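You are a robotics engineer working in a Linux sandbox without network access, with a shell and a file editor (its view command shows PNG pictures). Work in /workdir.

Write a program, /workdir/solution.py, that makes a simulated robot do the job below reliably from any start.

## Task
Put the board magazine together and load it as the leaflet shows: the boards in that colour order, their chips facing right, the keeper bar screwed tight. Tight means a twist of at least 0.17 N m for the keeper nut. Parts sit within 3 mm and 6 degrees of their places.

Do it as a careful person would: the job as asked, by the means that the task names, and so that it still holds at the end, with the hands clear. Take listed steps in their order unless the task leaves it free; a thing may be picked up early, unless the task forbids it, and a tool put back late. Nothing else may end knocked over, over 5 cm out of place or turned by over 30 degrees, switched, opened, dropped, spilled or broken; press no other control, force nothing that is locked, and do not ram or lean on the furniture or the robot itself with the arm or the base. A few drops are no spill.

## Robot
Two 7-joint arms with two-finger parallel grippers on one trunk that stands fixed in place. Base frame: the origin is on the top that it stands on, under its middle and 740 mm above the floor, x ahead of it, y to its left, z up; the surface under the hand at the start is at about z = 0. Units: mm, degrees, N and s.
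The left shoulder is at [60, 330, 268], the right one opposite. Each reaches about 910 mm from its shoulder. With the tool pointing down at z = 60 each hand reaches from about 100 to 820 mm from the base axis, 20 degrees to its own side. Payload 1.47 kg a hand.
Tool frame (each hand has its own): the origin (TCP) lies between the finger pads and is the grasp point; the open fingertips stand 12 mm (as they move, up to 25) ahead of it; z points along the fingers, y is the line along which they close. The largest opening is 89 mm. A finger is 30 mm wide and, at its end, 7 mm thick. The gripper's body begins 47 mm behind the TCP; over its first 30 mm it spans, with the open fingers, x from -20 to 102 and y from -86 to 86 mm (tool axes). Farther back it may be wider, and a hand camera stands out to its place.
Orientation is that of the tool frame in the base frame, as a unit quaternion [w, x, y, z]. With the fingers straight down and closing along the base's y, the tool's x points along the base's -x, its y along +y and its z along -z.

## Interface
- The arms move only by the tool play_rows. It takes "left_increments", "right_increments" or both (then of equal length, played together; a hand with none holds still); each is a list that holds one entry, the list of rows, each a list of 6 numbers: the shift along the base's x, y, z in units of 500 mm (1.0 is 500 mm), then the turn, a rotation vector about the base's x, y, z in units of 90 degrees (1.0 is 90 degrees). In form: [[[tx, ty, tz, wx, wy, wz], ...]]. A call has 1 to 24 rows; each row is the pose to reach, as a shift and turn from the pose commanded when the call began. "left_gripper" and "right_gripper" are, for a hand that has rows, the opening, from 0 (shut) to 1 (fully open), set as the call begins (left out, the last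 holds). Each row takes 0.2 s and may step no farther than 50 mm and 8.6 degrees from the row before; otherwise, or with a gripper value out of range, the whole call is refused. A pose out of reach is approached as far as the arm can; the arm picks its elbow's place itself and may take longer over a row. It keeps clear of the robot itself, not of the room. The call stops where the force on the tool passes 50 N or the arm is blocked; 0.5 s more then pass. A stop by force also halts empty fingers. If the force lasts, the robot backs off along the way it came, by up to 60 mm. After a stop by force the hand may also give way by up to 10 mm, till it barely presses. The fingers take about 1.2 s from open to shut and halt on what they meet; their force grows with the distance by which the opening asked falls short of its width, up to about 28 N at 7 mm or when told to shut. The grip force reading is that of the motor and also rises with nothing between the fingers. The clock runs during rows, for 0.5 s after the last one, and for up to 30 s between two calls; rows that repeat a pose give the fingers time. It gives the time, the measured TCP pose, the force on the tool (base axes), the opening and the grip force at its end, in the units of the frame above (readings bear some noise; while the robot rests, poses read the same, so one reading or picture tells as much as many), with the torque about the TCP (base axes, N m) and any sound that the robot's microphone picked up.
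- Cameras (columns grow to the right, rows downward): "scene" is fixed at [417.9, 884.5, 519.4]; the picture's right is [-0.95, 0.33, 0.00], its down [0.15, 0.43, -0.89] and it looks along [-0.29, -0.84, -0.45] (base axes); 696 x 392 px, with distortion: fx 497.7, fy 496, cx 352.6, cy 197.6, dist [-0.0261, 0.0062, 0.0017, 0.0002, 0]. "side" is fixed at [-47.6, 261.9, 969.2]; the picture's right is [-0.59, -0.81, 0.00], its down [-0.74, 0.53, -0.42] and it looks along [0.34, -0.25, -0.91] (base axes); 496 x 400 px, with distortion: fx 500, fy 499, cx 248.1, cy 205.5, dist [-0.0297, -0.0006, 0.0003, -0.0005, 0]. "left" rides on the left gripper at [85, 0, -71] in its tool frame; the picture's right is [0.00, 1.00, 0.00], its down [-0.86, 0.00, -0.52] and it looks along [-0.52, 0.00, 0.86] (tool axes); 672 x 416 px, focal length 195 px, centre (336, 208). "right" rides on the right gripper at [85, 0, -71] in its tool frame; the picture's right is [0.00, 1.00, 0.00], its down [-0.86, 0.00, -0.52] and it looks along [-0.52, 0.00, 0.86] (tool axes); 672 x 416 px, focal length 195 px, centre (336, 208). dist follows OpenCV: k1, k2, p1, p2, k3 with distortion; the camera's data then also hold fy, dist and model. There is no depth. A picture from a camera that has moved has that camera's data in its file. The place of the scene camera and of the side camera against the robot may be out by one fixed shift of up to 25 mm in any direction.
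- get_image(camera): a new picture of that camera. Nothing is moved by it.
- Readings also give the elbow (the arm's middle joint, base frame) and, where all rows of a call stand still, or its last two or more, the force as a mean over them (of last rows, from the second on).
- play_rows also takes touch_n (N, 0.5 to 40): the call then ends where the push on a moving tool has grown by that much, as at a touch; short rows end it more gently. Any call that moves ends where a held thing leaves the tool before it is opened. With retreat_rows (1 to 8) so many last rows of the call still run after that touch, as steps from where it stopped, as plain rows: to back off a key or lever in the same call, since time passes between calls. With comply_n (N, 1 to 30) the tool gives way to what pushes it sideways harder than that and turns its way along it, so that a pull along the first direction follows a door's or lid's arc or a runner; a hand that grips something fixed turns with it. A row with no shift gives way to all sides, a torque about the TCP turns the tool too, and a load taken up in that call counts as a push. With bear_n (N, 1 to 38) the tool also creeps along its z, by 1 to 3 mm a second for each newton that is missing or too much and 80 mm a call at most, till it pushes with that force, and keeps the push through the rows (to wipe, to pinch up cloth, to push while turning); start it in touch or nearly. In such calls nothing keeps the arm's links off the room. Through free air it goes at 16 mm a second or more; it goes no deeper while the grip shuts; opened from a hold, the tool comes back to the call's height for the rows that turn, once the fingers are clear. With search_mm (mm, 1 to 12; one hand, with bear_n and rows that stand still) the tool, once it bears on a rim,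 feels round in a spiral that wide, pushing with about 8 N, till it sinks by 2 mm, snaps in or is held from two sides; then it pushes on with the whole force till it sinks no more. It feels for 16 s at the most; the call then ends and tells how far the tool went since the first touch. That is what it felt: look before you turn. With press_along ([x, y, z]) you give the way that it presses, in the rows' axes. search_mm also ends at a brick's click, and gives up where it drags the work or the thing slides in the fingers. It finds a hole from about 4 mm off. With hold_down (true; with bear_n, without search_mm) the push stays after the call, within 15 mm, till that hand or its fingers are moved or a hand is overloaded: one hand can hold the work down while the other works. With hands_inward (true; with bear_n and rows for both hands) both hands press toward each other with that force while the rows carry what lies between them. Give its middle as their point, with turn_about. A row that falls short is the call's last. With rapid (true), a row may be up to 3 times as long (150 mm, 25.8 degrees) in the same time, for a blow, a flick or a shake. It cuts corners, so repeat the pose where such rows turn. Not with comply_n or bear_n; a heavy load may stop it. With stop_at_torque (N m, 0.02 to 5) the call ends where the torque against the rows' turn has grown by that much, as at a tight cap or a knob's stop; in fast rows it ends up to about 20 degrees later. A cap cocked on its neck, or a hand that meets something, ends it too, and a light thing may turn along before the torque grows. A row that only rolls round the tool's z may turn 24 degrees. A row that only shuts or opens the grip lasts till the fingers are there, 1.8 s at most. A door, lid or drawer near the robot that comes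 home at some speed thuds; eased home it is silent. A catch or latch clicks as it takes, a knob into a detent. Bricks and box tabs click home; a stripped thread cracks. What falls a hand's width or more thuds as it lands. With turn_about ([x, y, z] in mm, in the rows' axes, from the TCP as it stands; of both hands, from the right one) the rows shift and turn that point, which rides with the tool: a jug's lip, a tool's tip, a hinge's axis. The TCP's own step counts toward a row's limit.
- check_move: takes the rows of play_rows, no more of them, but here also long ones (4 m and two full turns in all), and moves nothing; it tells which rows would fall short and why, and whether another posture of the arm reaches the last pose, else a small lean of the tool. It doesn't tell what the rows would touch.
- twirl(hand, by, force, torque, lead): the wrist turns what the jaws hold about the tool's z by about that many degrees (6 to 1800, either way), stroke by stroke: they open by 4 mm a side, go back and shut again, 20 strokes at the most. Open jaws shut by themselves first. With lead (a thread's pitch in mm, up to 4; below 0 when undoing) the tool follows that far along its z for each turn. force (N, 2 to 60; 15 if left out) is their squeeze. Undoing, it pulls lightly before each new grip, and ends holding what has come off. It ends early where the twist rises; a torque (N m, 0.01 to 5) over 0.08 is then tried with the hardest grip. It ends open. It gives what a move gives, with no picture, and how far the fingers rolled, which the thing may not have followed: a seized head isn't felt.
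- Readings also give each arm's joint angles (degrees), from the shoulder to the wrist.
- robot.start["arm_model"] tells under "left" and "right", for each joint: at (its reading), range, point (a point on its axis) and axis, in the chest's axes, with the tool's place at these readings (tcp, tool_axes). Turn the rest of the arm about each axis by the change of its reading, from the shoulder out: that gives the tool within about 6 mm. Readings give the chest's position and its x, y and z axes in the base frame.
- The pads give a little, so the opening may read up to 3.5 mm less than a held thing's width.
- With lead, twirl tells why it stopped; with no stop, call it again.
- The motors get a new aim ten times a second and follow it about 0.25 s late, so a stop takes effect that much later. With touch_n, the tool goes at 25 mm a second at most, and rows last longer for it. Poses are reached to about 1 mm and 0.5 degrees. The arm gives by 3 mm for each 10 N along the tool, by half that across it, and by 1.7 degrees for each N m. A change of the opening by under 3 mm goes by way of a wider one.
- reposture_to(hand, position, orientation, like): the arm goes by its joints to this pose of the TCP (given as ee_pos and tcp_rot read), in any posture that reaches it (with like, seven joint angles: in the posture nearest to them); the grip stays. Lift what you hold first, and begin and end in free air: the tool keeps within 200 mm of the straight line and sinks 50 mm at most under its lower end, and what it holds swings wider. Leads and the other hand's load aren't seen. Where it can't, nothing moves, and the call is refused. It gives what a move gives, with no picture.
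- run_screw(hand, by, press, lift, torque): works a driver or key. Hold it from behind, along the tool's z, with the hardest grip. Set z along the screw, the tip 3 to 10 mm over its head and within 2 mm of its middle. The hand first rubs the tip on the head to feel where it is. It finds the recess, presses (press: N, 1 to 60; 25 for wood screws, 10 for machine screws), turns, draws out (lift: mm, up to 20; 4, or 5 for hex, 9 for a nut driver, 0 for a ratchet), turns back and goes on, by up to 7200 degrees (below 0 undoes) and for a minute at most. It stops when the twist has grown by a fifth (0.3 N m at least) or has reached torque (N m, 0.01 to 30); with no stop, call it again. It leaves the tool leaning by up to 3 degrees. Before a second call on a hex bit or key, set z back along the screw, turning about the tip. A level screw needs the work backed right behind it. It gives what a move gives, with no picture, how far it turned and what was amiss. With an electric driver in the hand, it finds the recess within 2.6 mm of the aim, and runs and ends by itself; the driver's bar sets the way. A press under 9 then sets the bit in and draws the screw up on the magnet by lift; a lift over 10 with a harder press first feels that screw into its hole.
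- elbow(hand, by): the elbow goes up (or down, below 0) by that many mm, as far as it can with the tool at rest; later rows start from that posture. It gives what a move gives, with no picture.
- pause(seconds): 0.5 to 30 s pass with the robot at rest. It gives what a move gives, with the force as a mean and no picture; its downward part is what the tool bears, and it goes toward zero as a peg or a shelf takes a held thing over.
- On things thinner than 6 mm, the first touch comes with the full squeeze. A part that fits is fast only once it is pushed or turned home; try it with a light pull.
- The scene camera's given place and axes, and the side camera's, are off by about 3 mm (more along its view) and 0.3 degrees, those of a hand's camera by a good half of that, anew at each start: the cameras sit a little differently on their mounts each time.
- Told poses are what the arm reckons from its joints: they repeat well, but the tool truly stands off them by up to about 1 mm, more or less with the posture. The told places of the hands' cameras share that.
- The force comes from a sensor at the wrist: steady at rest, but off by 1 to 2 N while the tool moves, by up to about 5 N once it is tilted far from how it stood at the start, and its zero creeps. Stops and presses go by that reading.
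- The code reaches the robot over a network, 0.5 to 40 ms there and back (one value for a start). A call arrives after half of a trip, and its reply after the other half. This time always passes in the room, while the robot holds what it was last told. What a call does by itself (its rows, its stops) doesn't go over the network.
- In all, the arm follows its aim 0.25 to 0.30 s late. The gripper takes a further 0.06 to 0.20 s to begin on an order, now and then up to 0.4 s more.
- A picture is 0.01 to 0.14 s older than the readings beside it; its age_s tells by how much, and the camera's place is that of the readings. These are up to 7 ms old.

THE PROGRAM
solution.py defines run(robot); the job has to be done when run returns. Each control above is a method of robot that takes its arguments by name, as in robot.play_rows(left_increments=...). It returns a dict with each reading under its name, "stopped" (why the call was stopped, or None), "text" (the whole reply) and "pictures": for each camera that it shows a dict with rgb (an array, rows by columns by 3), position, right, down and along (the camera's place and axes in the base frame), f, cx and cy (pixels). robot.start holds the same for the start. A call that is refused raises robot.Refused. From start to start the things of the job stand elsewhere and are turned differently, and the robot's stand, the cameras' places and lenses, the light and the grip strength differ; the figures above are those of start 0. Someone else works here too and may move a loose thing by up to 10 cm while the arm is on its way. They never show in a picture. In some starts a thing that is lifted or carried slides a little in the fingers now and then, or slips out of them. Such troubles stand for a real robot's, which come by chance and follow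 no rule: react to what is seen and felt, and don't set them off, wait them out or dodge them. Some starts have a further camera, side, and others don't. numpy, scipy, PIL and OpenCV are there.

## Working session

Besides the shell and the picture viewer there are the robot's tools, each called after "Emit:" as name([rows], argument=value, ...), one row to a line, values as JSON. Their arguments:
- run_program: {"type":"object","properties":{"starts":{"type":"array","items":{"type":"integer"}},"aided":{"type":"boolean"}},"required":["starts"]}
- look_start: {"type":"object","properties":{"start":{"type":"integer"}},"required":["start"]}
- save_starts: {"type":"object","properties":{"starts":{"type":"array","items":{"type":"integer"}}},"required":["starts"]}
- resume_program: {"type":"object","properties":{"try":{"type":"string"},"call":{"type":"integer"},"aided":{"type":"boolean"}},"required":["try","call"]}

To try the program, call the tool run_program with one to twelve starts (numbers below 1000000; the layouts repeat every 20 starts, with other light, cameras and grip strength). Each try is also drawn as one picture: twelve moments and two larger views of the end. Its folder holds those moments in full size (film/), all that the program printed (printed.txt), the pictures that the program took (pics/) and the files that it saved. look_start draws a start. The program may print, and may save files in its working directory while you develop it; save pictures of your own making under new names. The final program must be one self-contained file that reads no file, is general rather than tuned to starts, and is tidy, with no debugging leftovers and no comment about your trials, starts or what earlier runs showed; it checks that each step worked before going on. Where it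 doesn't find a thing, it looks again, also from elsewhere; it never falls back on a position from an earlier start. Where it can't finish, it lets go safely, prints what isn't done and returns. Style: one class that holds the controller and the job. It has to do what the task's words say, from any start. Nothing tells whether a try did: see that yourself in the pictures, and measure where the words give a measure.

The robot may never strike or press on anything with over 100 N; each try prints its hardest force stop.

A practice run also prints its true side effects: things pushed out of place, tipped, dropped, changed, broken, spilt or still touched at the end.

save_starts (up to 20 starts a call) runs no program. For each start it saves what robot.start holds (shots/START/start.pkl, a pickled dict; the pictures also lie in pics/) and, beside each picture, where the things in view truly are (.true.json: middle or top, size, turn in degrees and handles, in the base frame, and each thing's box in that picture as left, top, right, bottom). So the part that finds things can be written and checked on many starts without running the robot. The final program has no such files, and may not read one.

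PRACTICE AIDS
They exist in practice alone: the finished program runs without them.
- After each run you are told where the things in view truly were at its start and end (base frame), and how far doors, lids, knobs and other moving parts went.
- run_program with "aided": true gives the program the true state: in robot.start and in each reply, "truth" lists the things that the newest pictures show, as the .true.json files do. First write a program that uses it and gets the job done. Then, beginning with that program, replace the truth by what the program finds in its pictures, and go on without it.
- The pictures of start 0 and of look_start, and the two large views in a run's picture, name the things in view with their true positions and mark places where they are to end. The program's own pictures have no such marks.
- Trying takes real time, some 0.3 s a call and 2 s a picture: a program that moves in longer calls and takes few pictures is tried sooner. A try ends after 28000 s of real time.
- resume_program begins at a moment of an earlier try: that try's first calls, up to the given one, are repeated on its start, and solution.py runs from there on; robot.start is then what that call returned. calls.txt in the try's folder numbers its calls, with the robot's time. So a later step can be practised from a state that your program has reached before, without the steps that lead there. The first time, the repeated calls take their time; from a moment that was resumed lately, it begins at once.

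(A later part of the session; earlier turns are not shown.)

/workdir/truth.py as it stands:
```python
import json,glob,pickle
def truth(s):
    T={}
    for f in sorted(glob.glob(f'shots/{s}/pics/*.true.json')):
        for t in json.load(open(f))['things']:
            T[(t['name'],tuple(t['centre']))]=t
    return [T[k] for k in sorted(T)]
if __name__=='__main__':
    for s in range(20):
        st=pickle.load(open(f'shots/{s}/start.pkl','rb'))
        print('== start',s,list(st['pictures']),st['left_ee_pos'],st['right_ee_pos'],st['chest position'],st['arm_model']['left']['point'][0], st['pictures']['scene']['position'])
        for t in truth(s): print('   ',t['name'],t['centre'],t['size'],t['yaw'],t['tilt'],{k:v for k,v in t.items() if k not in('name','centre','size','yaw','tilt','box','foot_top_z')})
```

```bash
cd /workdir && sed -n 1,420p src/d_job.py
```

```text
# ---------------------------------------------------------------- the controller and the job

class MagazineBuilder:
    """An InterruptedError means that a step went amiss and is to be tried afresh; a RuntimeError ends the job."""

    def __init__(self, robot):
        self.robot, self.reading = robot, robot.start
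        self.arms = {hand: arm_model(robot.start, hand) for hand in HANDS}
        self.aim = {hand: self.told(hand) for hand in HANDS}
        self.kit = {hand: np.eye(4) for hand in HANDS}
        self.mount = {hand: np.eye(4) for hand in HANDS}
        self.leaflet = solid((330, 900), 900, (0, 270))
        self.parts, self.order, self.failed = [], [], []

    # ------------------------------------------------------------ readings and plain moves

    def told(self, hand):
        """The tool's pose in the base frame."""
        w, x, y, z = self.reading[hand + '_tcp_rot']
        return frame(self.reading[hand + '_ee_pos'], *Rotation.from_quat([x, y, z, w]).as_matrix().T)

    def tool(self, hand):
        """The tool's pose in the kit's frame."""
        return inverse(self.kit[hand]) @ self.told(hand)

    def joints(self, hand):
        return np.array(self.reading[hand + '_joint angles'], float)

    def opening(self, hand):
        return min(max(self.reading[hand + '_opening'], 0), FULL_OPENING)

    def load(self, hand):
        """The part that the hand holds, or None."""
        return next((item for item in self.parts if item.hand == hand), None)

    def call(self, control, **arguments):
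        """Runs a control and takes in its readings. Gives why it stopped, if it did."""
        try:
            self.reading = getattr(self.robot, control)(**arguments)
        except self.robot.Refused as refusal:
            self.aim = {hand: self.told(hand) for hand in HANDS}
            raise InterruptedError(f'a move was refused: {refusal}') from refusal
        stop = self.reading['stopped'] or ''
        for hand in HANDS:
            lag = step_between(self.aim[hand], self.told(hand))
            self.aim[hand] = stepped(self.aim[hand], lag * (1 if stop or length(lag) > 1.5 else 0.3))
        for item in filter(None, map(self.load, HANDS)):
            item.pose = self.tool(item.hand) @ item.hold
            if self.opening(item.hand) < 0.4 * item.grasp.width:
                item.hand, item.sure = None, False
                raise InterruptedError(f'the {item.kind.name} slipped out')
        return stop

    @staticmethod
    def rows(start, poses):
        return [[(step_between(start, pose) / (500, 500, 500, 90, 90, 90)).tolist() for pose in poses]]

    def move(self, hand, *poses, opening=None, pace=45.0, **options):
        """Leads the tool straight through the poses, at most pace mm a row. Gives why it stopped, if it did."""
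        path = [self.aim[hand]]
        for pose in poses:
            start, step = path[-1], step_between(path[-1], self.kit[hand] @ pose)
            count = int(max(length(step[:3]) / pace, length(step[3:]) / 7.8)) + 1
            path += [stepped(start, step * k / count) for k in range(1, count + 1)]
        path = path[1:] + path[-1:]
        if opening is not None:
            options[hand + '_gripper'] = min(opening / FULL_OPENING, 1.0)
        for first in range(0, len(path), 22):
            some = path[first:first + 22]
            options[hand + '_increments'], self.aim[hand] = self.rows(self.aim[hand], some), some[-1]
            stop = self.call('play_rows', **options)
            if stop and 'touch_n' in options:
                return stop
            if length(step_between(some[-1], self.told(hand))) > 5:
                raise InterruptedError(f'the {hand} arm did not get there: {stop or "it fell short"}')
        return ''

    def grip(self, hand, opening):
        self.call('play_rows', **{hand + '_increments': [[[0.0] * 6]],
                                  hand + '_gripper': min(opening / FULL_OPENING, 1.0)})

    def bear(self, hand, force, rows, **options):
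        """Presses straight down with a steady force."""
        self.call('play_rows', **{hand + '_increments': [[[0.0] * 6] * rows]}, bear_n=force, press_along=[0, 0, -1],
                  **options)
        self.aim[hand] = shift(z=-0.3 * max(self.reading[hand + '_contact_force'][2], 0)) @ self.told(hand)

    # ------------------------------------------------------------ what is in the way

    def things(self, *without):
        """All that is known to stand on the table."""
        items = [item for item in self.parts if item.pose is not None and not any(item is other for other in without)]
        return joined(KIT, KIT_FITTINGS, self.leaflet, *(placed(item.pose, item.solids) for item in items))

    def stand(self):
        """The parts of the robot that never move."""
        columns = (arm_solids(arm, arm.at)[:2] for arm in self.arms.values())
        return placed(inverse(self.kit['left']), joined(MAST, *columns))

    def body(self, hand, joints=None, opening=None):
        """The arm and its hand, as they are or at other joint angles."""
        links = arm_solids(self.arms[hand], self.joints(hand) if joints is None else joints)[2:]
        tool = self.told(hand) if joints is None else forward(self.arms[hand], joints)[0]
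        gripper = hand_solids(self.opening(hand) if opening is None else opening)
        return placed(inverse(self.kit[hand]), joined(links, placed(tool, gripper)))

    def reach(self, hand, *poses):
        """The joint angles at the last of the poses, if the arm can go through them with its elbow up."""
        arm = self.arms[hand]
        joints = posture(arm, self.kit[hand] @ poses[0])
        if joints is None or abs(joints[6]) > 163:
            return None
        for pose in poses[1:]:
            joints = None if joints is None else follow(arm, self.kit[hand] @ pose, joints, 12)
        return joints

    def free_at(self, hand, pose, obstacles, margin):
        joints = self.reach(hand, pose)
        return joints is not None and clearance(self.body(hand, joints), obstacles, margin) >= margin

    # ------------------------------------------------------------ longer ways

    def route(self, hand, goal, opening, obstacles):
        """The poses of a way to the goal: up, across with evenly turning joints, and down. None if there is none."""
        arm, kit, item = self.arms[hand], self.kit[hand], self.load(hand)
        start, opening = self.tool(hand), max(opening, self.opening(hand))

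        def room(joints, most):
            gap = clearance(self.body(hand, joints, opening), obstacles, most)
            if item:
                carried = placed(inverse(kit) @ forward(arm, joints)[0] @ item.hold, item.solids)
                gap = min(gap, clearance(carried, obstacles, 2 * most) / 2)
            return gap

        def passes(poses, joints, margin):
            """The joint angles at the end of the poses, if the arm keeps the margin all along."""
            for pose in poses:
                joints = follow(arm, kit @ pose, joints, 12)
                if joints is None or room(joints, 14) < margin:
                    return None
            return joints

        def upward(pose, height):
            rise = max(height - pose[2, 3], 0)
            return [shift(z=z) @ pose for z in np.linspace(0, rise, int(rise / 20) + 2)]

        now, final = follow(arm, kit @ start, self.joints(hand), limit=0), self.reach(hand, goal)
        if now is None or final is None:
            return None
        for height in np.arange(min(start[2, 3], goal[2, 3]), 520, 25):
            up, down = upward(start, height), upward(goal, height)
            begin, end = passes(up, now, min(1, room(now, 2) - 0.5)), passes(down, final, min(1, room(final, 2) - 0.5))
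            if begin is None or end is None:
                return None
            count = int(max(np.abs(end - begin).max() / 6.5, length(up[-1][:3, 3] - down[-1][:3, 3]) / 36)) + 1
            across = [inverse(kit) @ forward(arm, joints)[0] for joints in np.linspace(begin, end, 2 * count + 1)]
            if room(end, 14) >= 12 and passes(across, begin, 12) is not None and self.in_reach(hand, [*across, goal]):
                return across[::2]
        return None

    def in_reach(self, hand, poses):
        """The robot's own word on a way."""
        some = [self.kit[hand] @ poses[k] for k in np.unique(np.linspace(0, len(poses) - 1, 20).astype(int))]
        try:
            verdict = self.robot.check_move(**{hand + '_increments': self.rows(self.aim[hand], some)})
        except self.robot.Refused:
            return False
        return 'fall short' not in verdict['text']

    def raise_elbow(self, hand):
        arm = self.arms[hand]
        best = posture(arm, self.told(hand))
        missing = 0 if best is None else forward(arm, best)[1][3, 2] - forward(arm, self.joints(hand))[1][3, 2]
        if missing > 4:
            self.call('elbow', hand=hand, by=float(missing))

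    def travel(self, hand, goal, opening=None, make_room=True):
        """Goes to a pose round all that is in the way; the other hand makes room if it has to."""
        other = OTHER[hand]
        self.raise_elbow(hand)
        way = self.route(hand, goal, opening or 0, joined(self.things(self.load(hand)), self.stand(), self.body(other)))
        if way:
            self.move(hand, *way, goal, opening=opening)
            self.raise_elbow(hand)
        elif make_room and not self.load(other):
            self.park(other)
            self.travel(hand, goal, opening, False)
        else:
            raise InterruptedError(f'the {hand} hand has no free way')

    def park(self, hand):
        pose = inverse(self.kit[hand]) @ shift(250, SIDE[hand] * 560, 350) @ turn(z=180) @ DOWN
        if length(step_between(self.tool(hand), pose)) > 10:
            self.travel(hand, pose, make_room=False)

    # ------------------------------------------------------------ looking

    def register(self, hand, view, kit, spread):
        """Matches a picture to the kit, starting from a guess at the kit's place. Tells whether that worked."""
        camera, before = view.told @ self.mount[hand], self.kit[hand]
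        self.kit[hand] = shift(*kit[:2, 3]) @ turn(z=heading(kit))
        view.pose, view.robot = inverse(self.kit[hand]) @ camera, joined(self.stand(), *map(self.body, HANDS))
        correction, seen = fit_pose([view], KIT, self.things()[len(KIT):], np.eye(4), spread, 4.0)
        self.kit[hand] = self.kit[hand] @ correction if seen > 0.55 else before
        view.pose, view.robot = inverse(self.kit[hand]) @ camera, joined(self.stand(), *map(self.body, HANDS))
        return seen > 0.55

    def look(self, hand):
        """A picture from the hand's camera. It also tells that arm anew where the kit is."""
        view = make_view(self.robot.get_image(camera=hand)['pictures'][hand])
        view.matched = any(self.register(hand, view, self.kit[hand], spread) for spread in (
            (2, 2, 1.2, 0.15, 0.15, 0.3), (6, 6, 2, 0.25, 0.25, 1.2)))
        for item in filter(None, map(self.load, HANDS)):
            item.pose = self.tool(item.hand) @ item.hold
        return view

    def overview(self, hand):
        """Three pictures of the table from high up, with the camera turned a different way in each."""
        views, side = [], SIDE[hand]
        for x, y, yaw in ((300, 150, 0), (330, 330, -90), (300, 270, -180)):
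            self.travel(hand, inverse(self.kit[hand]) @ shift(x, side * y, 390) @ turn(z=side * yaw) @ DOWN, FULL_OPENING)
            view = self.look(hand)
            if not view.matched:
                view.pose = view.told @ self.mount[hand]
                view.matched = self.register(hand, view, find_kit(view), (5, 5, 2, 0.25, 0.25, 1.2))
                self.kit[OTHER[hand]] = self.kit[hand]
            views.append(view)
        self.park(hand)
        return [view for view in views if view.matched]

    def look_around(self, target):
        """Up to three close pictures of a spot, from different sides."""
        views = []
        for hand in sorted(HANDS, key=lambda hand: -SIDE[hand] * moved(self.kit[hand], target)[1]):
            obstacles = joined(self.things(), self.stand())
            for yaw in (180, 60, -60):
                choices = (shift(*target) @ turn(x=tilt * x, y=tilt * y) @ turn(z=yaw + spin) @ DOWN @ shift(z=-distance)
                           for distance in (max(130, 190 - target[2]), 260) for tilt in (0, 20, 35)
                           for x, y in ((0, 1), (1, 0), (-1, 0), (0, -1)) for spin in (0, 30))
                pose = next((pose for pose in choices if self.free_at(hand, pose, obstacles, 25)), None)
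                if pose is not None and len(views) < 3:
                    self.travel(hand, pose, FULL_OPENING)
                    views.append(self.look(hand))
        return views

    def watch(self, hand, target):
        """A picture of a spot from the side, with the hand held clear above its own camera."""
        obstacles = joined(self.things(), self.stand(), self.body(OTHER[hand]))
        for distance, rise, bearing in product((240, 300), (50, 100), (70, 55, 90, 110, 35, 130)):
            eye = moved(shift(*target) @ turn(z=SIDE[hand] * bearing), (distance, 0, 0))
            eye[2] = max(target[2], 125) + rise
            along = unit(target - eye)
            right = unit(np.cross(Z, along))
            pose = frame(eye, right, np.cross(along, right), along) @ inverse(CAMERA)
            if self.free_at(hand, pose, obstacles, 22):
                if length(step_between(self.tool(hand), pose)) > 30:
                    self.travel(hand, pose, 70)
                return [self.look(hand)]
        return []

    def identify(self, item, views):
        """Seeks the part all over the pictures; tells whether it was found."""
        known, kind = self.things(item), item.kind
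        for view in views:
            compare(view, known)
        bulk = solid(*kind.half, item.solids['paint'][1], kind is NUT)[0]
        rough = search_poses(views, bulk)
        guesses = [pose @ flip for pose in rough for flip in (np.eye(4), *kind.flips)]
        if kind is NUT:
            guesses += [shift(*pose[:3, 3]) for pose in rough]
        pose, seen, support = likeliest(views, item.solids, known, guesses, (2.5, 2.5, 2.5, 4, 4, 4))
        if seen < 0.4 or support < 60:
            return False
        item.pose = pose @ turn(x=180) if not kind.flips and pose[2, 2] < 0 else pose
        return True

    def locate(self, item):
        """Looks closely where the part was last seen; where it is not there, over the whole table."""
        wide_looks = 0
        for _ in range(6):
            if item.pose is None:
                wide_looks += 1
                if wide_looks > 2:
                    break
                self.identify(item, [view for hand in HANDS for view in self.overview(hand)])
                continue
            spot, item.pose = np.minimum(item.pose[:3, 3], (np.inf, np.inf, 60)), None
            if self.identify(item, self.look_around(spot)) and length(item.pose[:2, 3] - spot[:2]) < 70:
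                item.sure = True
                return
        raise RuntimeError(f'the {item.kind.name} is nowhere to be seen')

    # ------------------------------------------------------------ choosing a grasp

    def choose_seat(self, item, hand, hold, width, wrist):
        """Which way round to put the part in, and how far above its seat the fingers must stop; or None."""
        obstacles, gripper, seats = joined(self.things(item), self.stand()), hand_solids(width + 6), []
        for yaw in item.kind.turns:
            goal = item.goal @ turn(z=yaw)
            tool = goal @ inverse(hold)
            joints = self.reach(hand, shift(z=item.kind.stroke + 25) @ tool, tool)
            if joints is None or lean_of(tool @ DOWN) > 55:
                continue
            gaps = [clearance(placed(shift(z=z) @ tool, gripper), obstacles, 2) for z in range(item.kind.drop + 25)]
            drop = max((z + 1 for z, gap in enumerate(gaps) if gap < 0.7), default=0)
            if drop <= item.kind.drop:
                seats.append(SimpleNamespace(goal=goal, drop=drop,
                                             cost=drop / 6 + abs(joints[6] - wrist) / 150 + strain(joints)))
        return min(seats, key=lambda seat: seat.cost, default=None)

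    def choose_grasp(self, item, hands):
        """The best hand, grasp and opening for the part as it lies, or None."""
        pose, best = steadied(item), SimpleNamespace(cost=np.inf)
        obstacles = joined(self.things(item), self.stand(), *([self.body(item.hand)] if item.hand else []))
        ways = [(grasp.cost + lean_of(pose @ grasp.pose @ DOWN) / 20 + 25 * (not grasp.placing), grasp)
                for grasp in item.kind.grasps if lean_of(pose @ grasp.pose @ DOWN) < 62]
        for cost, grasp in sorted(ways, key=lambda way: way[0]):
            if cost > best.cost:
                break
            tool = pose @ grasp.pose
            if clearance(placed(tool, hand_solids(grasp.width)), obstacles, 1) < -0.6:
                continue
            openings = []
            for slack in (18, 10, 4.5):
                opening = min(grasp.width + slack, FULL_OPENING)
                gap = min(clearance(placed(tool @ shift(z=-back), hand_solids(opening)), obstacles, 4)
                          for back in (2.5, 15, 35, 60))
                if gap > -1.5:
                    openings.append((8 / slack + 1.2 * (4 - gap), opening))
            for hand in hands if openings else ():
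                joints = self.reach(hand, tool @ shift(z=-HOVER), tool, shift(z=item.kind.stroke) @ tool)
                if joints is None or clearance(self.body(hand, joints)[:3], obstacles, 10) < 10:
                    continue
                total = (cost + min(openings)[0] + strain(joints) + abs(joints[6] - self.joints(hand)[6]) / 400
                         + 2 * (SIDE[hand] * pose[1, 3] < -100)
                         + 6 * sum(tried == (hand, id(grasp)) for tried in self.failed))
                if total < best.cost and grasp.placing:
                    seat = self.choose_seat(item, hand, inverse(grasp.pose), grasp.width, joints[6])
                    total += seat.cost if seat else 25
                if total < best.cost:
                    best = SimpleNamespace(cost=total, hand=hand, grasp=grasp, opening=min(openings)[1])
        return best if best.cost < np.inf else None

    # ------------------------------------------------------------ picking up

    def confirm(self, item, view):
        """Refines the part's pose by a picture from just above it, and which way a board faces."""
        known, guesses = self.things(item), [item.pose]
        if item.kind is BOARD and lean_of(item.pose) < 12:
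            middle = steadied(item)
            guesses.append(middle @ turn(z=180) @ inverse(middle) @ item.pose)
        compare(view, known)
        spread = (2, 2, 1, 3, 3, 1) if item.kind is NUT else (1.5, 2.5, 1, 3, 0.7, 1)
        pose, seen, support = likeliest([view], item.solids, known, guesses, spread)
        if seen < 0.35 or support <= 0:
            item.sure = False
            raise InterruptedError(f'the {item.kind.name} is not where it was')
        turned = length(step_between(item.pose, pose)[3:]) > 90
        item.pose = pose
        if item.hand:
            item.hold = inverse(self.tool(item.hand)) @ pose
        if turned:
            raise InterruptedError(f'the {item.kind.name} faces the other way')

    def take(self, item, plan):
        """Closes a hand on the part, be it on the table or in the other hand."""
        hand, grasp, giver = plan.hand, plan.grasp, item.hand
        self.failed.append((hand, id(grasp)))
        self.travel(hand, steadied(item) @ grasp.pose @ shift(z=-HOVER), max(plan.opening, grasp.width + 14))
        self.confirm(item, self.look(hand))
        pose = steadied(item)
        tool, top = pose @ grasp.pose, (0, 0, item.kind.half[2])
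        if pose is not item.pose and grasp.placing:
            astride = tool @ shift(z=moved(inverse(grasp.pose), top)[2] + 7 - fingertip(plan.opening))
            askew = shift(*(moved(item.pose, top) - moved(pose, top)))
            self.move(hand, askew @ astride @ shift(z=-15))
            self.move(hand, askew @ astride, pace=4, touch_n=6)
            self.move(hand, astride, astride, astride, opening=plan.opening)
        else:
            self.move(hand, tool @ shift(z=-35), tool @ shift(z=-18), opening=plan.opening, pace=10)
        self.move(hand, tool, pace=3, touch_n=6)
        short = moved(inverse(self.tool(hand)), tool[:3, 3])[2]
        if short < 5:
            self.grip(hand, 0)
        if short >= 5 or not -4 < self.opening(hand) - grasp.width < 3:
            self.let_go(hand, plan.opening)
            item.sure = giver is not None
            raise InterruptedError(f'the fingers did not get hold of the {item.kind.name}')
        self.failed.pop()
        item.hand, item.grasp, item.hold = hand, grasp, inverse(self.tool(hand)) @ pose
        if giver:
            self.let_go(giver, self.opening(giver) + 16, 90)
        else:
            item.source = pose
            self.move(hand, shift(z=25) @ self.tool(hand), pace=10)

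    def let_go(self, hand, opening, back=HOVER):
        item = self.load(hand)
        if item:
            item.hand = None
        self.grip(hand, opening)
        self.move(hand, self.tool(hand) @ shift(z=-back), pace=15)

    def hand_over(self, item):
        """Holds the part upright between the arms, looks which way round it is, and takes it with the other hand."""
        giver, taker = item.hand, OTHER[item.hand]
        obstacles = joined(self.things(item), self.stand())
        for _ in range(4):
            spots = [inverse(self.kit[giver]) @ shift(x, -SIDE[giver] * y, z) @ turn(z=yaw) @ inverse(item.hold)
                     for z in (260, 320) for y in (60, 0, 130) for x in (330, 400) for yaw in range(0, 360, 30)]
            spots.sort(key=lambda pose: round(4 * SIDE[giver] * pose[1, 2]))
            spot = next((pose for pose in spots if self.free_at(giver, pose, obstacles, 30)
                         and self.reach(giver, pose, pose @ shift(z=-90)) is not None), None)
            if spot is None:
                break
            self.travel(giver, spot)
            views, known = [self.look(giver), *self.watch(taker, item.pose[:3, 3])], self.things(item)
            for view in views:
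```

```bash
cd /workdir && sed -n 420,700p src/d_job.py
```

```text
            for view in views:
                compare(view, known)
            guesses = [item.pose @ flip for flip in (np.eye(4), *item.kind.flips)]
            item.pose = likeliest(views, item.solids, known, guesses, (3, 3, 3, 4, 4, 4))[0]
            item.hold = inverse(self.tool(giver)) @ item.pose
            plan = self.choose_grasp(item, [taker])
            if plan and plan.cost < 25:
                return self.take(item, plan)
        raise RuntimeError(f'the {item.kind.name} cannot be passed to the other hand')

    # ------------------------------------------------------------ putting in

    def line_up(self, item, goal):
        """Sees with both cameras how the part sits in the fingers, and brings it just above its seat."""
        hand, kind = item.hand, item.kind
        spread = np.array((3, 3, 3, 4, 4, 0.1) if kind is NUT else (4, 1, 5, 1.5 + 3 * (kind is BAR), 4, 0.7))
        for gap in (10, 6, 6):
            views = [*self.watch(OTHER[hand], goal[:3, 3] + (0, 0, kind.stroke)), self.look(hand)]
            pose, seen = fit_pose(views, item.solids, self.things(item), item.pose, spread, 2.0)
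            if seen < 0.45:
                pose, seen = fit_pose(views, item.solids, self.things(item), item.pose, 3 * spread, 2.0)
            if seen < 0.35:
                raise InterruptedError(f'the {kind.name} cannot be made out in the fingers')
            item.pose, item.hold = pose, inverse(self.tool(hand)) @ pose
            self.move(hand, shift(z=kind.stroke + gap) @ goal @ inverse(item.hold), pace=12)
            error = step_between(goal, pose)
            if gap < 10 and length(error[:2]) < 1 and length(error[3:]) < (5 if kind is NUT else 1):
                return
            spread = np.minimum(spread, (1.5, 1.5, 1.5, 1.5, 1.5, 0.7))

    def lower(self, item, seat):
        """Lets the part down into its seat, feeling for it where it catches. Tells whether it went in."""
        hand, kind = item.hand, item.kind

        def height():
            return item.pose[2, 3] - seat.goal[2, 3]

        searches = 2 if kind.search else 0
        for _ in range(7):
            down = shift(z=seat.drop - height()) @ self.tool(hand)
            if not self.move(hand, down, pace=2, touch_n=5):
                return True
            caught = height()
            if caught > seat.drop + 1.5:
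                self.bear(hand, 7, 4)
            if height() < seat.drop + 1.5:
                return True
            if caught - height() < 1.5:
                if height() < kind.stroke - kind.needed or not searches:
                    break
                searches -= 1
                self.bear(hand, 10, 2, search_mm=3)
        return height() < kind.stroke - kind.needed

    def inspect(self, item, hand):
        """Measures how the part stands after it was let go."""
        views = [self.look(hand), *self.watch(OTHER[hand], item.goal[:3, 3] + (0, 0, item.kind.stroke))]
        item.pose, seen = fit_pose(views, item.solids, self.things(item), item.pose, (1, 1, 5, 1.5, 2, 0.7), 2.0)
        item.sure = seen > 0.35

    def put_in(self, item):
        hand, kind, width = item.hand, item.kind, item.grasp.width
        seat = self.choose_seat(item, hand, item.hold, width, self.joints(hand)[6]) if item.grasp.placing else None
        if seat is None:
            return self.hand_over(item)
        self.travel(hand, shift(z=kind.stroke + 25) @ seat.goal @ inverse(item.hold))
        self.line_up(item, seat.goal)
        seat.drop = (self.choose_seat(item, hand, item.hold, width, self.joints(hand)[6]) or seat).drop
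        if not self.lower(item, seat):
            self.move(hand, shift(z=kind.stroke + 15) @ self.tool(hand), pace=10)
            raise InterruptedError(f'the {kind.name} did not go in')
        release = self.tool(hand)
        self.let_go(hand, width + 6)
        item.pose = shift(z=0.3 * (item.pose - seat.goal)[2, 3]) @ seat.goal
        self.inspect(item, hand)
        offset, angle = error_of(item)
        if item.sure and kind is not NUT and offset[2] > 1.5 and length(offset[:2]) < 4 and angle < 10:
            self.move(hand, shift(z=45) @ release, opening=0)
            self.bear(hand, 10, 20)
            self.move(hand, release @ shift(z=-HOVER), pace=15)
            self.inspect(item, hand)

    def install(self, item):
        """Brings a part from wherever it is to its place, starting afresh after each mishap."""
        self.failed = []
        for _ in range(16):
            try:
                if item.hand:
                    self.put_in(item)
                elif not item.sure:
                    self.locate(item)
                elif not is_home(item):
                    plan = self.choose_grasp(item, HANDS)
                    if plan is None:
                        raise RuntimeError(f'the {item.kind.name} lies where no hand can take it')
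                    self.take(item, plan)
            except InterruptedError as mishap:
                print(f'{mishap}; trying again')
            if is_home(item):
                return
        raise RuntimeError(f'the {item.kind.name} could not be put in')

    def tighten(self, nut):
        """Runs a nut that stands on its stud down to the bar and twists it tight."""
        on_stud = shift(*nut.goal[:2, 3], nut.pose[2, 3]) @ turn(z=180) @ DOWN @ shift(z=5 - fingertip(24))
        options = [(strain(joints), hand) for hand in HANDS
                   for joints in [self.reach(hand, on_stud @ shift(z=-HOVER), on_stud)] if joints is not None]
        if not options:
            raise RuntimeError('a stud is out of reach')
        hand = min(options)[1]
        self.park(OTHER[hand])
        self.travel(hand, on_stud @ shift(z=-HOVER), 38)
        self.look(hand)
        self.move(hand, on_stud @ shift(z=-18))
        self.move(hand, on_stud, pace=4, touch_n=6)
        tight = any('rose to the torque' in self.call('twirl', hand=hand, by=1800, force=15, torque=NUT_TWIST, lead=1)
                    for _ in range(3))
        self.let_go(hand, 38)
        nut.pose = shift(*nut.goal[:2, 3], NUT_HOME)
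        self.inspect(nut, hand)
        return tight and nut.sure and nut.pose[2, 3] < NUT_HOME + 2

    # ------------------------------------------------------------ the job

    def take_stock(self):
        """Finds the kit, the leaflet and the parts, and learns how the cameras sit on the hands."""
        self.walls = [part(WALL, wall_solids(), shift(146 + 16.5 * s, 0, 44) @ turn(z=-90 * s),
                           shift(WALL_X * s, 0, 50) @ turn(z=-90 * s)) for s in (-1, 1)]
        self.plates = [part(PLATE, plate_solids(), shift(-36, 225 * s, 30) @ turn(z=90)) for s in SIDES]
        self.boards = [part(BOARD, board_solids('robot'), shift(x, y * s, 8) @ turn(x=4) @ shift(z=44))
                       for s in SIDES for y in (200, 280) for x in (46, 126)]
        self.bar = part(BAR, bar_solids(), shift(88, 0, 20) @ turn(z=90), shift(z=121) @ turn(z=90))
        self.nuts = [part(NUT, nut_solids(), None) for _ in SIDES]
        self.parts = [*self.walls, *self.plates, *self.boards, self.bar, *self.nuts]
        views = []
        for hand in HANDS:
            own = self.overview(hand)
            if len(own) < 2:
                own += self.overview(hand)
            if len(own) < 2:
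                raise RuntimeError('the kit is nowhere to be seen')
            self.mount[hand] = calibrate(own)
            self.kit[hand] = own[-1].told @ self.mount[hand] @ inverse(own[-1].pose)
            views += own
        self.read_order(views)
        self.read_racks(views)
        for nut in self.nuts:
            self.identify(nut, views)

    def read_order(self, views):
        """Reads the leaflet in all pictures, and from closer by till two readings agree."""
        readings = list(filter(None, map(read_leaflet, views)))
        for x, y in ((100, -100), (130, -30), (130, -170), (70, 40), (130, 110), (70, -240)):
            hand = 'right' if moved(self.kit['right'], (x, y, 0))[1] < 60 else 'left'
            pose = shift(x, y, 300) @ turn(y=-12) @ DOWN
            if self.reach(hand, pose) is None:
                continue
            self.travel(hand, pose, FULL_OPENING)
            reading = read_leaflet(self.look(hand))
            if reading:
                self.leaflet = placed(reading[0], LEAFLET)
                if any(reading[1] == other[1] for other in readings):
                    self.order = reading[1]
                    return print('the leaflet shows', ', '.join(self.order))
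                readings.append(reading)
        raise RuntimeError('the leaflet could not be read')

    def read_racks(self, views):
        """The colour of each board, by the vote of the pictures in which nothing hides it."""
        for board in self.boards:
            points = moved(board.pose, [(x, 0, z) for x in (-14, -7, 0, 7, 14) for z in (20, 27, 34, 40)])
            known = self.things(board)
            votes = [colour_at(view, points) for view in views if
                     (cast(view.pose[:3, 3], points - view.pose[:3, 3], joined(known, view.robot))[0] > 1).all()]
            if not set(votes) & set(COLOURS):
                votes = [colour_at(view, points) for view in self.look_around(board.pose[:3, 3])]
            board.colour = max(COLOURS, key=votes.count)
            board.solids = board_solids(board.colour)
        if sorted(board.colour for board in self.boards) != sorted(self.order):
            raise RuntimeError('the boards in the racks do not match the leaflet')

    def across_walls(self, y, z):
        """The place of a plate or a board that spans the walls as they truly stand."""
        near, far = (wall.pose[1, 3] for wall in self.walls)
        return shift(0, y + (near + far) / 2, z) @ turn(z=np.degrees((far - near) / (2 * WALL_X)))

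    def build_walls(self):
        for wall in self.walls:
            self.install(wall)

    def fit_plates(self):
        for plate, side in zip(self.plates, SIDES):
            plate.goal = self.across_walls(side * PLATE_Y, 64)
            self.install(plate)

    def load_boards(self):
        """The left four and then the right four, each from the middle outward. A board comes from the far
        rack if it can, which leaves the near hand free to watch it."""
        for groove in (3, 2, 1, 0, 4, 5, 6, 7):
            board = min((board for board in self.boards if board.goal is None and board.colour == self.order[groove]),
                        key=lambda board: (board.pose[1, 3] * GROOVES[groove] > 0, -abs(board.pose[1, 3])))
            board.goal = self.across_walls(GROOVES[groove], 72)
            self.install(board)

    def lay_bar(self):
        self.install(self.bar)

    def screw_nuts(self):
        self.nuts.sort(key=lambda nut: np.inf if nut.pose is None else -nut.pose[1, 3])
        for nut, side in zip(self.nuts, SIDES):
            nut.goal = shift(0, side * STUD_Y, NUT_STARTED)
            for _ in range(3):
                self.install(nut)
                try:
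                    if self.tighten(nut):
                        break
                except InterruptedError as mishap:
                    print(f'{mishap}; trying again')
            else:
                raise RuntimeError('a keeper nut could not be tightened')

    def clear_hands(self):
        """Sets down what a hand still holds where it came from, and parks both hands."""
        for hand in sorted(HANDS, key=lambda hand: self.load(hand) is None):
            item = self.load(hand)
            try:
                if item:
                    self.travel(hand, shift(z=40) @ item.source @ inverse(item.hold))
                    self.move(hand, item.source @ inverse(item.hold), pace=2, touch_n=5)
                    self.let_go(hand, self.opening(hand) + 8)
                self.park(hand)
            except InterruptedError as mishap:
                print(mishap)

    def do_job(self):
        steps = [('taking stock', self.take_stock), ('the walls', self.build_walls),
                 ('the end plates', self.fit_plates), ('the boards', self.load_boards),
                 ('the keeper bar', self.lay_bar), ('the keeper nuts', self.screw_nuts)]
        try:
            while steps:
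                steps[0][1]()
                steps.pop(0)
            print('the magazine is built, loaded and screwed tight')
        except (RuntimeError, InterruptedError) as trouble:
            print(f'stopped, as {trouble}. Not done:', ', '.join(name for name, _ in steps))
        self.clear_hands()


def run(robot):
    MagazineBuilder(robot).do_job()
```

```bash
cd /workdir && cat mock.py debug_tail.py dev.py
```

```text
import sys,pickle,time,glob,numpy as np,cv2
from truth import truth
S=int(sys.argv[1]); SLIPS=dict(x.split(':') for x in sys.argv[2:])   # liftnumber:mode
G={'LOGNAME':f'm/log{S}.txt','VIEWNAME':f'm/views{S}.pkl'}
exec(compile(''.join(open(f).read() for f in sorted(glob.glob('src/[a-z]_*.py')))+open('debug_tail.py').read(),'_core.py','exec'),G); globals().update({k:v for k,v in G.items() if not k.startswith('__')})
open('_core.py','w').write(''.join(open(f).read() for f in sorted(glob.glob('src/[a-z]_*.py')))+open('debug_tail.py').read())
import os; rng=np.random.default_rng(int(os.environ.get('SEED',S)))
NUTS={0:[(55,450),(100,-4)],1:[(34,207),(152,-248)],2:[(396,-268),(463,398)],3:[(346,349),(459,-249)],4:[(70,-218),(164,488,44)],5:[(38,-127),(135,59)],6:[(174,-312),(533,275)],7:[(79,-234),(235,512)],8:[(151,-66),(282,524)],9:[(121,199),(176,-234)],10:[(382,442),(403,-27)],11:[(176,-14),(553,373)],12:[(180,464),(218,-278)],13:[(150,461),(214,-296)],14:[(155,-243),(243,463)],15:[(320,-248,45),(408,281)],16:[(93,87),(218,442)],17:[(106,83),(147,451)],18:[(97,195),(265,-207)],19:[(262,534),(278,-290)]}
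class Mock:
    class Refused(Exception): pass
    def __init__(s):
        st=pickle.load(open(f'shots/{S}/start.pkl','rb')); s.st=st; s.t=0
        b=[t for t in truth(S) if t['name']=='keeper bar'][0]['centre']; s.K=K=shift(b[0]-88,b[1])
        lf=[t for t in truth(S) if 'leaf' in t['name']]
        L=shift(*lf[0]['centre'][:2],4)@turn(z=lf[0]['yaw']+90)@shift(x=-96.5) if lf else K@shift(215,20,4)
        plan=L@turn(y=-60)@shift(PLAN_HEIGHT,PLAN_Y)@np.diag([PLAN_SCALE,PLAN_SCALE,1,1])
        cols=dict(r='red',g='green',b='blue')
        s.decor=placed(plan,joined(solid(56,138,(0,.1),'steel'),*(placed(shift(y=q*STUD_Y),solid(12,12,(0,.3),'red',True)) for q in SIDES),*(solid(30,(y-3.5,y+3.5),(0,.2),cols[c]) for y,c in zip(GROOVES,'ggbrgbbr')),solid(11,135,(0,.25),'bright')))
        s.fixed=joined(placed(K,joined(KIT,KIT_FITTINGS)),placed(L,LEAFLET))
        P=[]
        for x,y,c in [(46,-200,'green'),(46,-280,'green'),(126,-280,'blue'),(126,-200,'red'),(126,280,'green'),(46,280,'blue'),(126,200,'blue'),(46,200,'red')]:
            P.append(part(BOARD,board_solids(c),K@shift(x,y,8)@turn(x=4)@shift(z=44)))
        for q in SIDES: P.append(part(PLATE,plate_solids(),K@shift(-36,q*225,30)@turn(z=90)))
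        for q in SIDES: P.append(part(WALL,wall_solids(),K@shift(146+16.5*q,0,8)@turn(z=-90*q)@turn(x=rng.uniform(3,6))@shift(z=36)))
        P.append(part(BAR,bar_solids(),K@shift(88,0,20)@turn(z=90)))
        for n in NUTS[S]:
            p=moved(inverse(K),(n[0],n[1],0)); on=-69<p[0]<181 and abs(p[1])<360
            T=shift(n[0],n[1],15 if on else 7)
            if len(n)>2: T=shift(n[0],n[1],13.5)@turn(x=-44*np.sign(p[1]))
            P.append(part(NUT,nut_solids(),T))
        s.P=P; s.arm={h:arm_model(st,h) for h in HANDS}; s.j={h:np.array(st[h+'_joint angles']) for h in HANDS}
        s.cmd={h:forward(s.arm[h],s.j[h])[0] for h in HANDS}; s.op={h:88.8 for h in HANDS}; s.hold={h:None for h in HANDS}
        s.mount={h:twist(rng.normal(size=6)*[1,1.2,2,.12,.12,.12]) for h in HANDS}; s.lifts=0; s.slip=None; s.said=set()
        s.start={**st,**s.read()}
    def tool(s,h): return forward(s.arm[h],s.j[h])[0]
    def read(s,stop=None):
        r={'t':s.t,'stopped':stop,'text':''}
        for h in HANDS:
            T=s.tool(h); q=Rotation.from_matrix(T[:3,:3]).as_quat()
            r.update({h+'_ee_pos':T[:3,3].round(1),h+'_tcp_rot':np.roll(q,1).round(3),h+'_opening':round(s.op[h],1),h+'_joint angles':s.j[h].round(1),h+'_contact_force':[0,0,0]})
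        return r
    def body(s,h): return joined(placed(s.tool(h),hand_solids(s.op[h])),arm_solids(s.arm[h],s.j[h])[2:])
    def stand(s): return joined(MAST,*(arm_solids(s.arm[h],s.j[h])[:2] for h in HANDS))
    def say(s,*a):
        if a[:3] not in s.said: s.said.add(a[:3]); print('  MOCK',round(s.t),*a); G['_log']('MOCK',*a)
    def collide(s,h):
        held=s.hold[h] and s.hold[h][0]
        B=s.body(h)
        for nm,o in [('fixed',s.fixed),('other',s.body(OTHER[h]))]+[(p.kind.name+str(i),placed(p.pose,p.solids)) for i,p in enumerate(s.P) if p is not held]:
            c=clearance(B,o,1)
            if c<-1: s.say('hand',h,nm,round(c,1),s.tool(h)[:3,3]-s.K[:3,3])
        if clearance(B[:-3],s.stand(),1)<-1: s.say('hand',h,'stand')
    def play_rows(s,**k):
        h='left' if 'left_increments' in k else 'right'; rows=np.array(k[h+'_increments'][0])*[500,500,500,90,90,90]
        assert 1<=len(rows)<=24
        poses=[stepped(s.cmd[h],r) for r in rows]
        for a,b in zip([s.cmd[h]]+poses,poses):
            d=step_between(a,b)
            if length(d[:3])>50 or length(d[3:])>8.6: raise s.Refused(f'step {d}')
        if h+'_gripper' in k: assert 0<=k[h+'_gripper']<=1; s.setgrip(h,k[h+'_gripper']*88.8)
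        if 'bear_n' in k: s.say('bear',h,s.t); poses=[]
        stop=None
        for n,T in enumerate(poses):
            s.t+=.2; s.cmd[h]=T
            j=follow(s.arm[h],stepped(T,rng.normal(size=6)*[.3,.3,.3,.1,.1,.1]*(n==len(poses)-1)),s.j[h],15,limit=0)
            if j is None: s.say('unreachable',h,s.t,T[:3,3],s.j[h]); s.cmd[h]=s.tool(h); break
            s.j[h]=j
            if s.hold[h]:
                p=s.hold[h][0]; p.pose=s.tool(h)@s.hold[h][1]
                if s.slip and p.pose[2,3]>p.source[2,3]+40: s.drop(h,p); stop='the held thing left the tool'; s.cmd[h]=s.tool(h); break
            s.collide(h)
        s.t+=.5
        return s.read(stop)
    def drop(s,h,p):
        mode=s.slip; s.slip=None
        if mode=='slide': s.hold[h]=(p,s.hold[h][1]@shift(2,0,-6)@turn(y=5)); return
        s.hold[h]=None; s.op[h]=0
        if mode=='back': p.pose=p.source; return
        others=joined(s.fixed,s.stand(),*(placed(q.pose,q.solids) for q in s.P if q is not p))
        while True:
            R=turn(z=rng.uniform(0,360))@turn(x=0 if p.kind in (BAR,NUT) else rng.choice([90,-90]))
            xy=p.pose[:2,3]+rng.normal(size=2)*70
            for z in np.arange(60,0,-.5):
                if clearance(placed(shift(*xy,z)@R,p.solids),others,1)<0: break
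            if z<30: p.pose=shift(*xy,z+.5)@R; break
        s.say('dropped',p.kind.name,s.t,untwist(inverse(s.K)@p.pose))
    def setgrip(s,h,mm):
        T=s.tool(h)
        if s.hold[h]:
            if mm>s.op[h]:
                p=s.hold[h][0]; s.hold[h]=None; s.op[h]=mm
                if s.hold[OTHER[h]] and s.hold[OTHER[h]][0] is p: return
                L=inverse(s.K)@p.pose; z={'wall':50,'end plate':64,'board':72,'keeper bar':121,'keeper nut':138}[p.kind.name]
                G['_log']('MOCK released',p.kind.name,untwist(L)); p.pose=shift(z=z-L[2,3])@p.pose
            return
        if mm<s.op[h]:
            probe=placed(T,solid(15,s.op[h]/2,(-10,fingertip(s.op[h]*.8)))) 
            for p in s.P:
                if clearance(probe,placed(p.pose,p.solids),1)<0 and mm<1:
                    H=inverse(T)@steadied(p)
                    if p.kind is NUT: w=24; H[1,3]=0
                    else:
                        ax=np.abs(H[1,:3]).argmax(); w={0:2*p.kind.half[0],2:2*p.kind.half[2],1:{'wall':7,'end plate':4,'board':7,'keeper bar':23}[p.kind.name]}[ax]
                    s.hold[h]=(p,H); s.op[h]=w; p.source=p.pose; p.pose=T@H; s.lifts+=1; s.slip=SLIPS.get(str(s.lifts)); G['_log']('MOCK gripped',p.kind.name,H[:3,3],s.lifts); return
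        s.op[h]=mm
    def check_move(s,**k): return {'text':'every row is in reach'}
    def elbow(s,hand,by):
        j=posture(s.arm[hand],s.tool(hand)); j[6]=s.j[hand][6]+(j[6]-s.j[hand][6]+180)%360-180
        if abs(j[6])<174: s.j[hand]=j
        s.t+=1.5; return s.read()
    def twirl(s,hand,**k):
        T=s.tool(hand); p=min((p for p in s.P if p.kind is NUT),key=lambda p:length((p.pose-T)[:3,3]))
        G['_log']('MOCK twirl',(inverse(T)@p.pose)[:3,3]); p.pose=shift(*p.pose[:2,3],132); s.t+=165
        return s.read('the twist at the wrist rose to the torque asked for')
    def get_image(s,camera):
        told=s.tool(camera)@CAMERA; v=SimpleNamespace(pose=told@s.mount[camera],focal=195.,centre=np.array([335.5,207.5]))
        R=joined(s.stand(),*map(s.body,HANDS)); R['paint']='paper'
        sizes=length(R['box'][:,:3,:3],axis=1); R['paint'][np.sort(sizes,1)[:,1]<17]='black'
        scene=joined(s.fixed,s.decor,R,*(placed(p.pose,p.solids) for p in s.P))
        rr,cc=np.mgrid[:416,:672]; rays=rays_through(v,np.column_stack([cc.ravel(),rr.ravel()])).reshape(416,672,3)
        depth=np.full((416,672),np.inf); im=np.zeros((416,672,3),np.float32)+PAINT['room']
        for i in range(len(scene)):
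            px,d=project(v,moved(scene['box'][i],EDGES[False][:,:2].reshape(-1,3)))
            if d.max()<1: continue
            lo,hi=np.clip([px.min(0),px.max(0)+2],0,(672,416)).astype(int)
            sl=np.s_[lo[1]:hi[1],lo[0]:hi[0]]; r=rays[sl]
            if not r.size: continue
            t=cast(v.pose[:3,3],r.reshape(-1,3),scene[i:i+1])[0].reshape(r.shape[:2])
            m=t<depth[sl]; depth[sl][m]=t[m]; im[sl][m]=PAINT[scene['paint'][i]]
        im=cv2.GaussianBlur(im,(0,0),.7)+rng.normal(size=im.shape)*2
        return {'pictures':{camera:dict(rgb=np.clip(im,0,255).astype(np.uint8),position=told[:3,3],right=told[:3,0],down=told[:3,1],along=told[:3,2],f=195.,cx=336.,cy=208.)}}
m=Mock(); t=time.time(); G['run'](m); print(S,'sim',round(m.t),'real',round(time.time()-t),'pictures',len(G['_VIEWS']))


# ---- development only: logging
import pickle, time, traceback
np.set_printoptions(precision=1, suppress=True, linewidth=200)
_LOG = open(globals().get('LOGNAME', 'log.txt'), 'w')
_VIEWS = []
_B = [None]
def _log(*a): print(f"{_B[0].reading['t']:7.1f} {time.process_time():5.0f}", *a, file=_LOG, flush=True)
def _name(it): return it.kind.name.split()[-1] + str([i for i, p in enumerate(_B[0].parts) if p is it][0])
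def _p(T): return None if T is None else untwist(T)
def _wrap(name, before=None, after=None):
    inner = getattr(MagazineBuilder, name)
    def outer(self, *a, **k):
        _B[0] = self
        if before: before(self, *a, **k)
        try: r = inner(self, *a, **k)
        except (InterruptedError, RuntimeError) as e:
            if not getattr(e, 'logged', 0): _log('!!', name, e); e.logged = 1
            raise
        if after: after(self, r, *a, **k)
        return r
    setattr(MagazineBuilder, name, outer)
def _after_call(self, r, control, **k):
    h = k.get('hand') or ('left' if 'left_increments' in k else 'right'); R = self.reading
    o = {x: v for x, v in k.items() if 'increments' not in x and x not in ('hand', 'press_along') and 'gripper' not in x}
    if r or o or length(R[h + '_contact_force']) > 3 or h + '_gripper' in k:
        _log('   ', h[0], control[:5], o or '', self.tool(h)[:3, 3], 'F', R[h + '_contact_force'], 'op', R[h + '_opening'], [round(j) for j in R[h + '_joint angles']], r[:110], R.get('fingers rolled', ''))
_wrap('call', after=_after_call)
def _after_look(self, v, hand):
    _VIEWS.append(dict(t=self.reading['t'], hand=hand, rgb=v.raw, told=v.told, pose=v.pose, robot=v.robot, focal=v.focal, centre=v.centre, leaflet=self.leaflet,
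                       parts=[(p.kind.name, getattr(p, 'colour', None), p.pose, p.hand) for p in self.parts], truth=v.truth, kit=self.kit[hand]))
    _log('  look', len(_VIEWS) - 1, hand[0], v.matched, v.pose[:3, 3], 'kit', np.array2string(_p(self.kit[hand]), precision=2))
_wrap('look', after=_after_look)
_mv = make_view
def make_view(picture):
    v = _mv(picture); v.raw = picture['rgb']; v.truth = None; return v
_fp = fit_pose
def fit_pose(views, solids, others, guess, spread, spacing=3.0):
    pose, seen = _fp(views, solids, others, guess, spread, spacing)
    caller = traceback.extract_stack(limit=2)[0].name
    if caller in ('line_up', 'inspect') or (caller == 'register' and seen < 0.7):
        _log('  fit', caller, len(views), round(seen, 2), 'moved', _p(inverse(guess) @ pose), 'at', _p(pose))
    return pose, seen
_lk = likeliest
def likeliest(views, solids, known, guesses, spread):
    r = _lk(views, solids, known, guesses, spread)
    _log('  likeliest', len(views), len(guesses), _p(r[0]), 'lean', None if r[0] is None else round(lean_of(r[0])), round(r[1], 2), round(r[2])); return r
_cal = calibrate
def calibrate(views):
    m = _cal(views); _log('mount', np.array2string(_p(m), precision=2), [np.array2string(_p(v.told @ m @ inverse(v.pose)), precision=2) for v in views]); return m
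_wrap('install', before=lambda s, it: _log('INSTALL', _name(it), getattr(it, 'colour', ''), 'goal', _p(it.goal)), after=lambda s, r, it: _log('HOME', _name(it), error_of(it)[0], round(error_of(it)[1], 1)))
_wrap('take', before=lambda s, it, p: _log('take', _name(it), p.hand, 'cost', round(p.cost, 1), 'op', p.opening, 'w', p.grasp.width, 'tip', moved(p.grasp.pose, (0, 0, fingertip(p.grasp.width))), 'z', (it.pose @ p.grasp.pose)[:3, 2] * 10, 'x', (it.pose @ p.grasp.pose)[:3, 0] * 10))
_wrap('lower', before=lambda s, it, seat: _log('lower drop', seat.drop, 'hold change', _p(it.grasp.pose @ it.hold)), after=lambda s, r, it, seat: _log('lowered', r, step_between(seat.goal, it.pose)))
for _n in ('locate', 'hand_over', 'tighten'): _wrap(_n, before=lambda s, it, n=_n: _log(n.upper(), _name(it)), after=lambda s, r, it, n=_n: _log(n, 'gave', r, _p(it.pose)))
_wrap('park', before=lambda s, h: _log('park', h))
_wrap('read_racks', after=lambda s, r, v: _log('racks', [b.colour for b in s.boards], s.order))
def run(robot):
    b = _B[0] = MagazineBuilder(robot)
    try: b.do_job()
    finally:
        for v in _VIEWS: v['rgb'] = cv2.imencode('.jpg', v['rgb'], [cv2.IMWRITE_JPEG_QUALITY, 97, cv2.IMWRITE_JPEG_SAMPLING_FACTOR, 0x111111])[1]
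        pickle.dump(_VIEWS, open(globals().get('VIEWNAME', 'views.pkl'), 'wb'))
import pickle,sys,time,importlib.util,glob
open('/workdir/_core.py','w').write(''.join(open(f).read() for f in sorted(glob.glob('/workdir/src/[a-z]_*.py'))))
from _core import *
np.set_printoptions(precision=2,suppress=True,linewidth=200)
from truth import truth
def start(s): return pickle.load(open(f'/workdir/shots/{s}/start.pkl','rb'))
def origin(s):
    b=[t for t in truth(s) if t['name']=='keeper bar'][0]['centre']; return np.array([b[0]-88,b[1],0.])
def tpose(p,R): return frame(p,*np.array(R).T)
def qpose(p,q): return tpose(p,Rotation.from_quat([*q[1:],q[0]]).as_matrix())
def initial():
    P=[]
    for x,y,c in [(46,-200,'green'),(46,-280,'green'),(126,-280,'blue'),(126,-200,'red'),(126,280,'green'),(46,280,'blue'),(126,200,'blue'),(46,200,'red')]:
        P.append((shift(x,y,8)@turn(x=4)@shift(z=44),board_solids(c)))
    for s in (1,-1): P.append((shift(-36,s*225,30)@turn(z=90),plate_solids()))
    P.append((shift(129.5,0,44)@turn(z=90),wall_solids())); P.append((shift(162.5,0,44)@turn(z=-90),wall_solids()))
    P.append((shift(88,0,20)@turn(z=90),bar_solids()))
    return P
def draw(view,solids,others,sc=2,sp=3,im=None,col=(0,255,255)):
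    if im is None: im=cv2.resize(np.clip(255*(view.rgb[:,:,::-1]/255)**.8,0,255).astype(np.uint8),None,fx=sc,fy=sc,interpolation=cv2.INTER_CUBIC)
    for p in outline(view,solids,others,sp)[1]:
        q=np.round((p+.5)*sc-.5).astype(int); im[max(q[1],0):q[1]+1+(sc>1),max(q[0],0):q[0]+1+(sc>1)]=col
    return im
def from_truth(t,O):
    n=t['name']; c=np.array(t['centre'])-O
    if 'wall' in n:
        T=shift(*c)@turn(z=t['yaw'])@shift(y=1.5); return T,wall_solids()
    if 'plate' in n: return shift(*c)@turn(z=t['yaw']),plate_solids()
    if 'finished board' in n:
        T=shift(*c)@turn(z=t['yaw'])@turn(x=4 if t['tilt']>=4 else 0)@shift(y=1.65); return T,board_solids(n.split()[0])
    if n=='keeper bar': return shift(*c)@turn(z=90),bar_solids()
    if n=='keeper nut': return shift(*c),nut_solids()
def crop_montage(ims,cols):
    while len(ims)%cols: ims.append(ims[0]*0)
    return np.vstack([np.hstack(ims[i:i+cols]) for i in range(0,len(ims),cols)])
```

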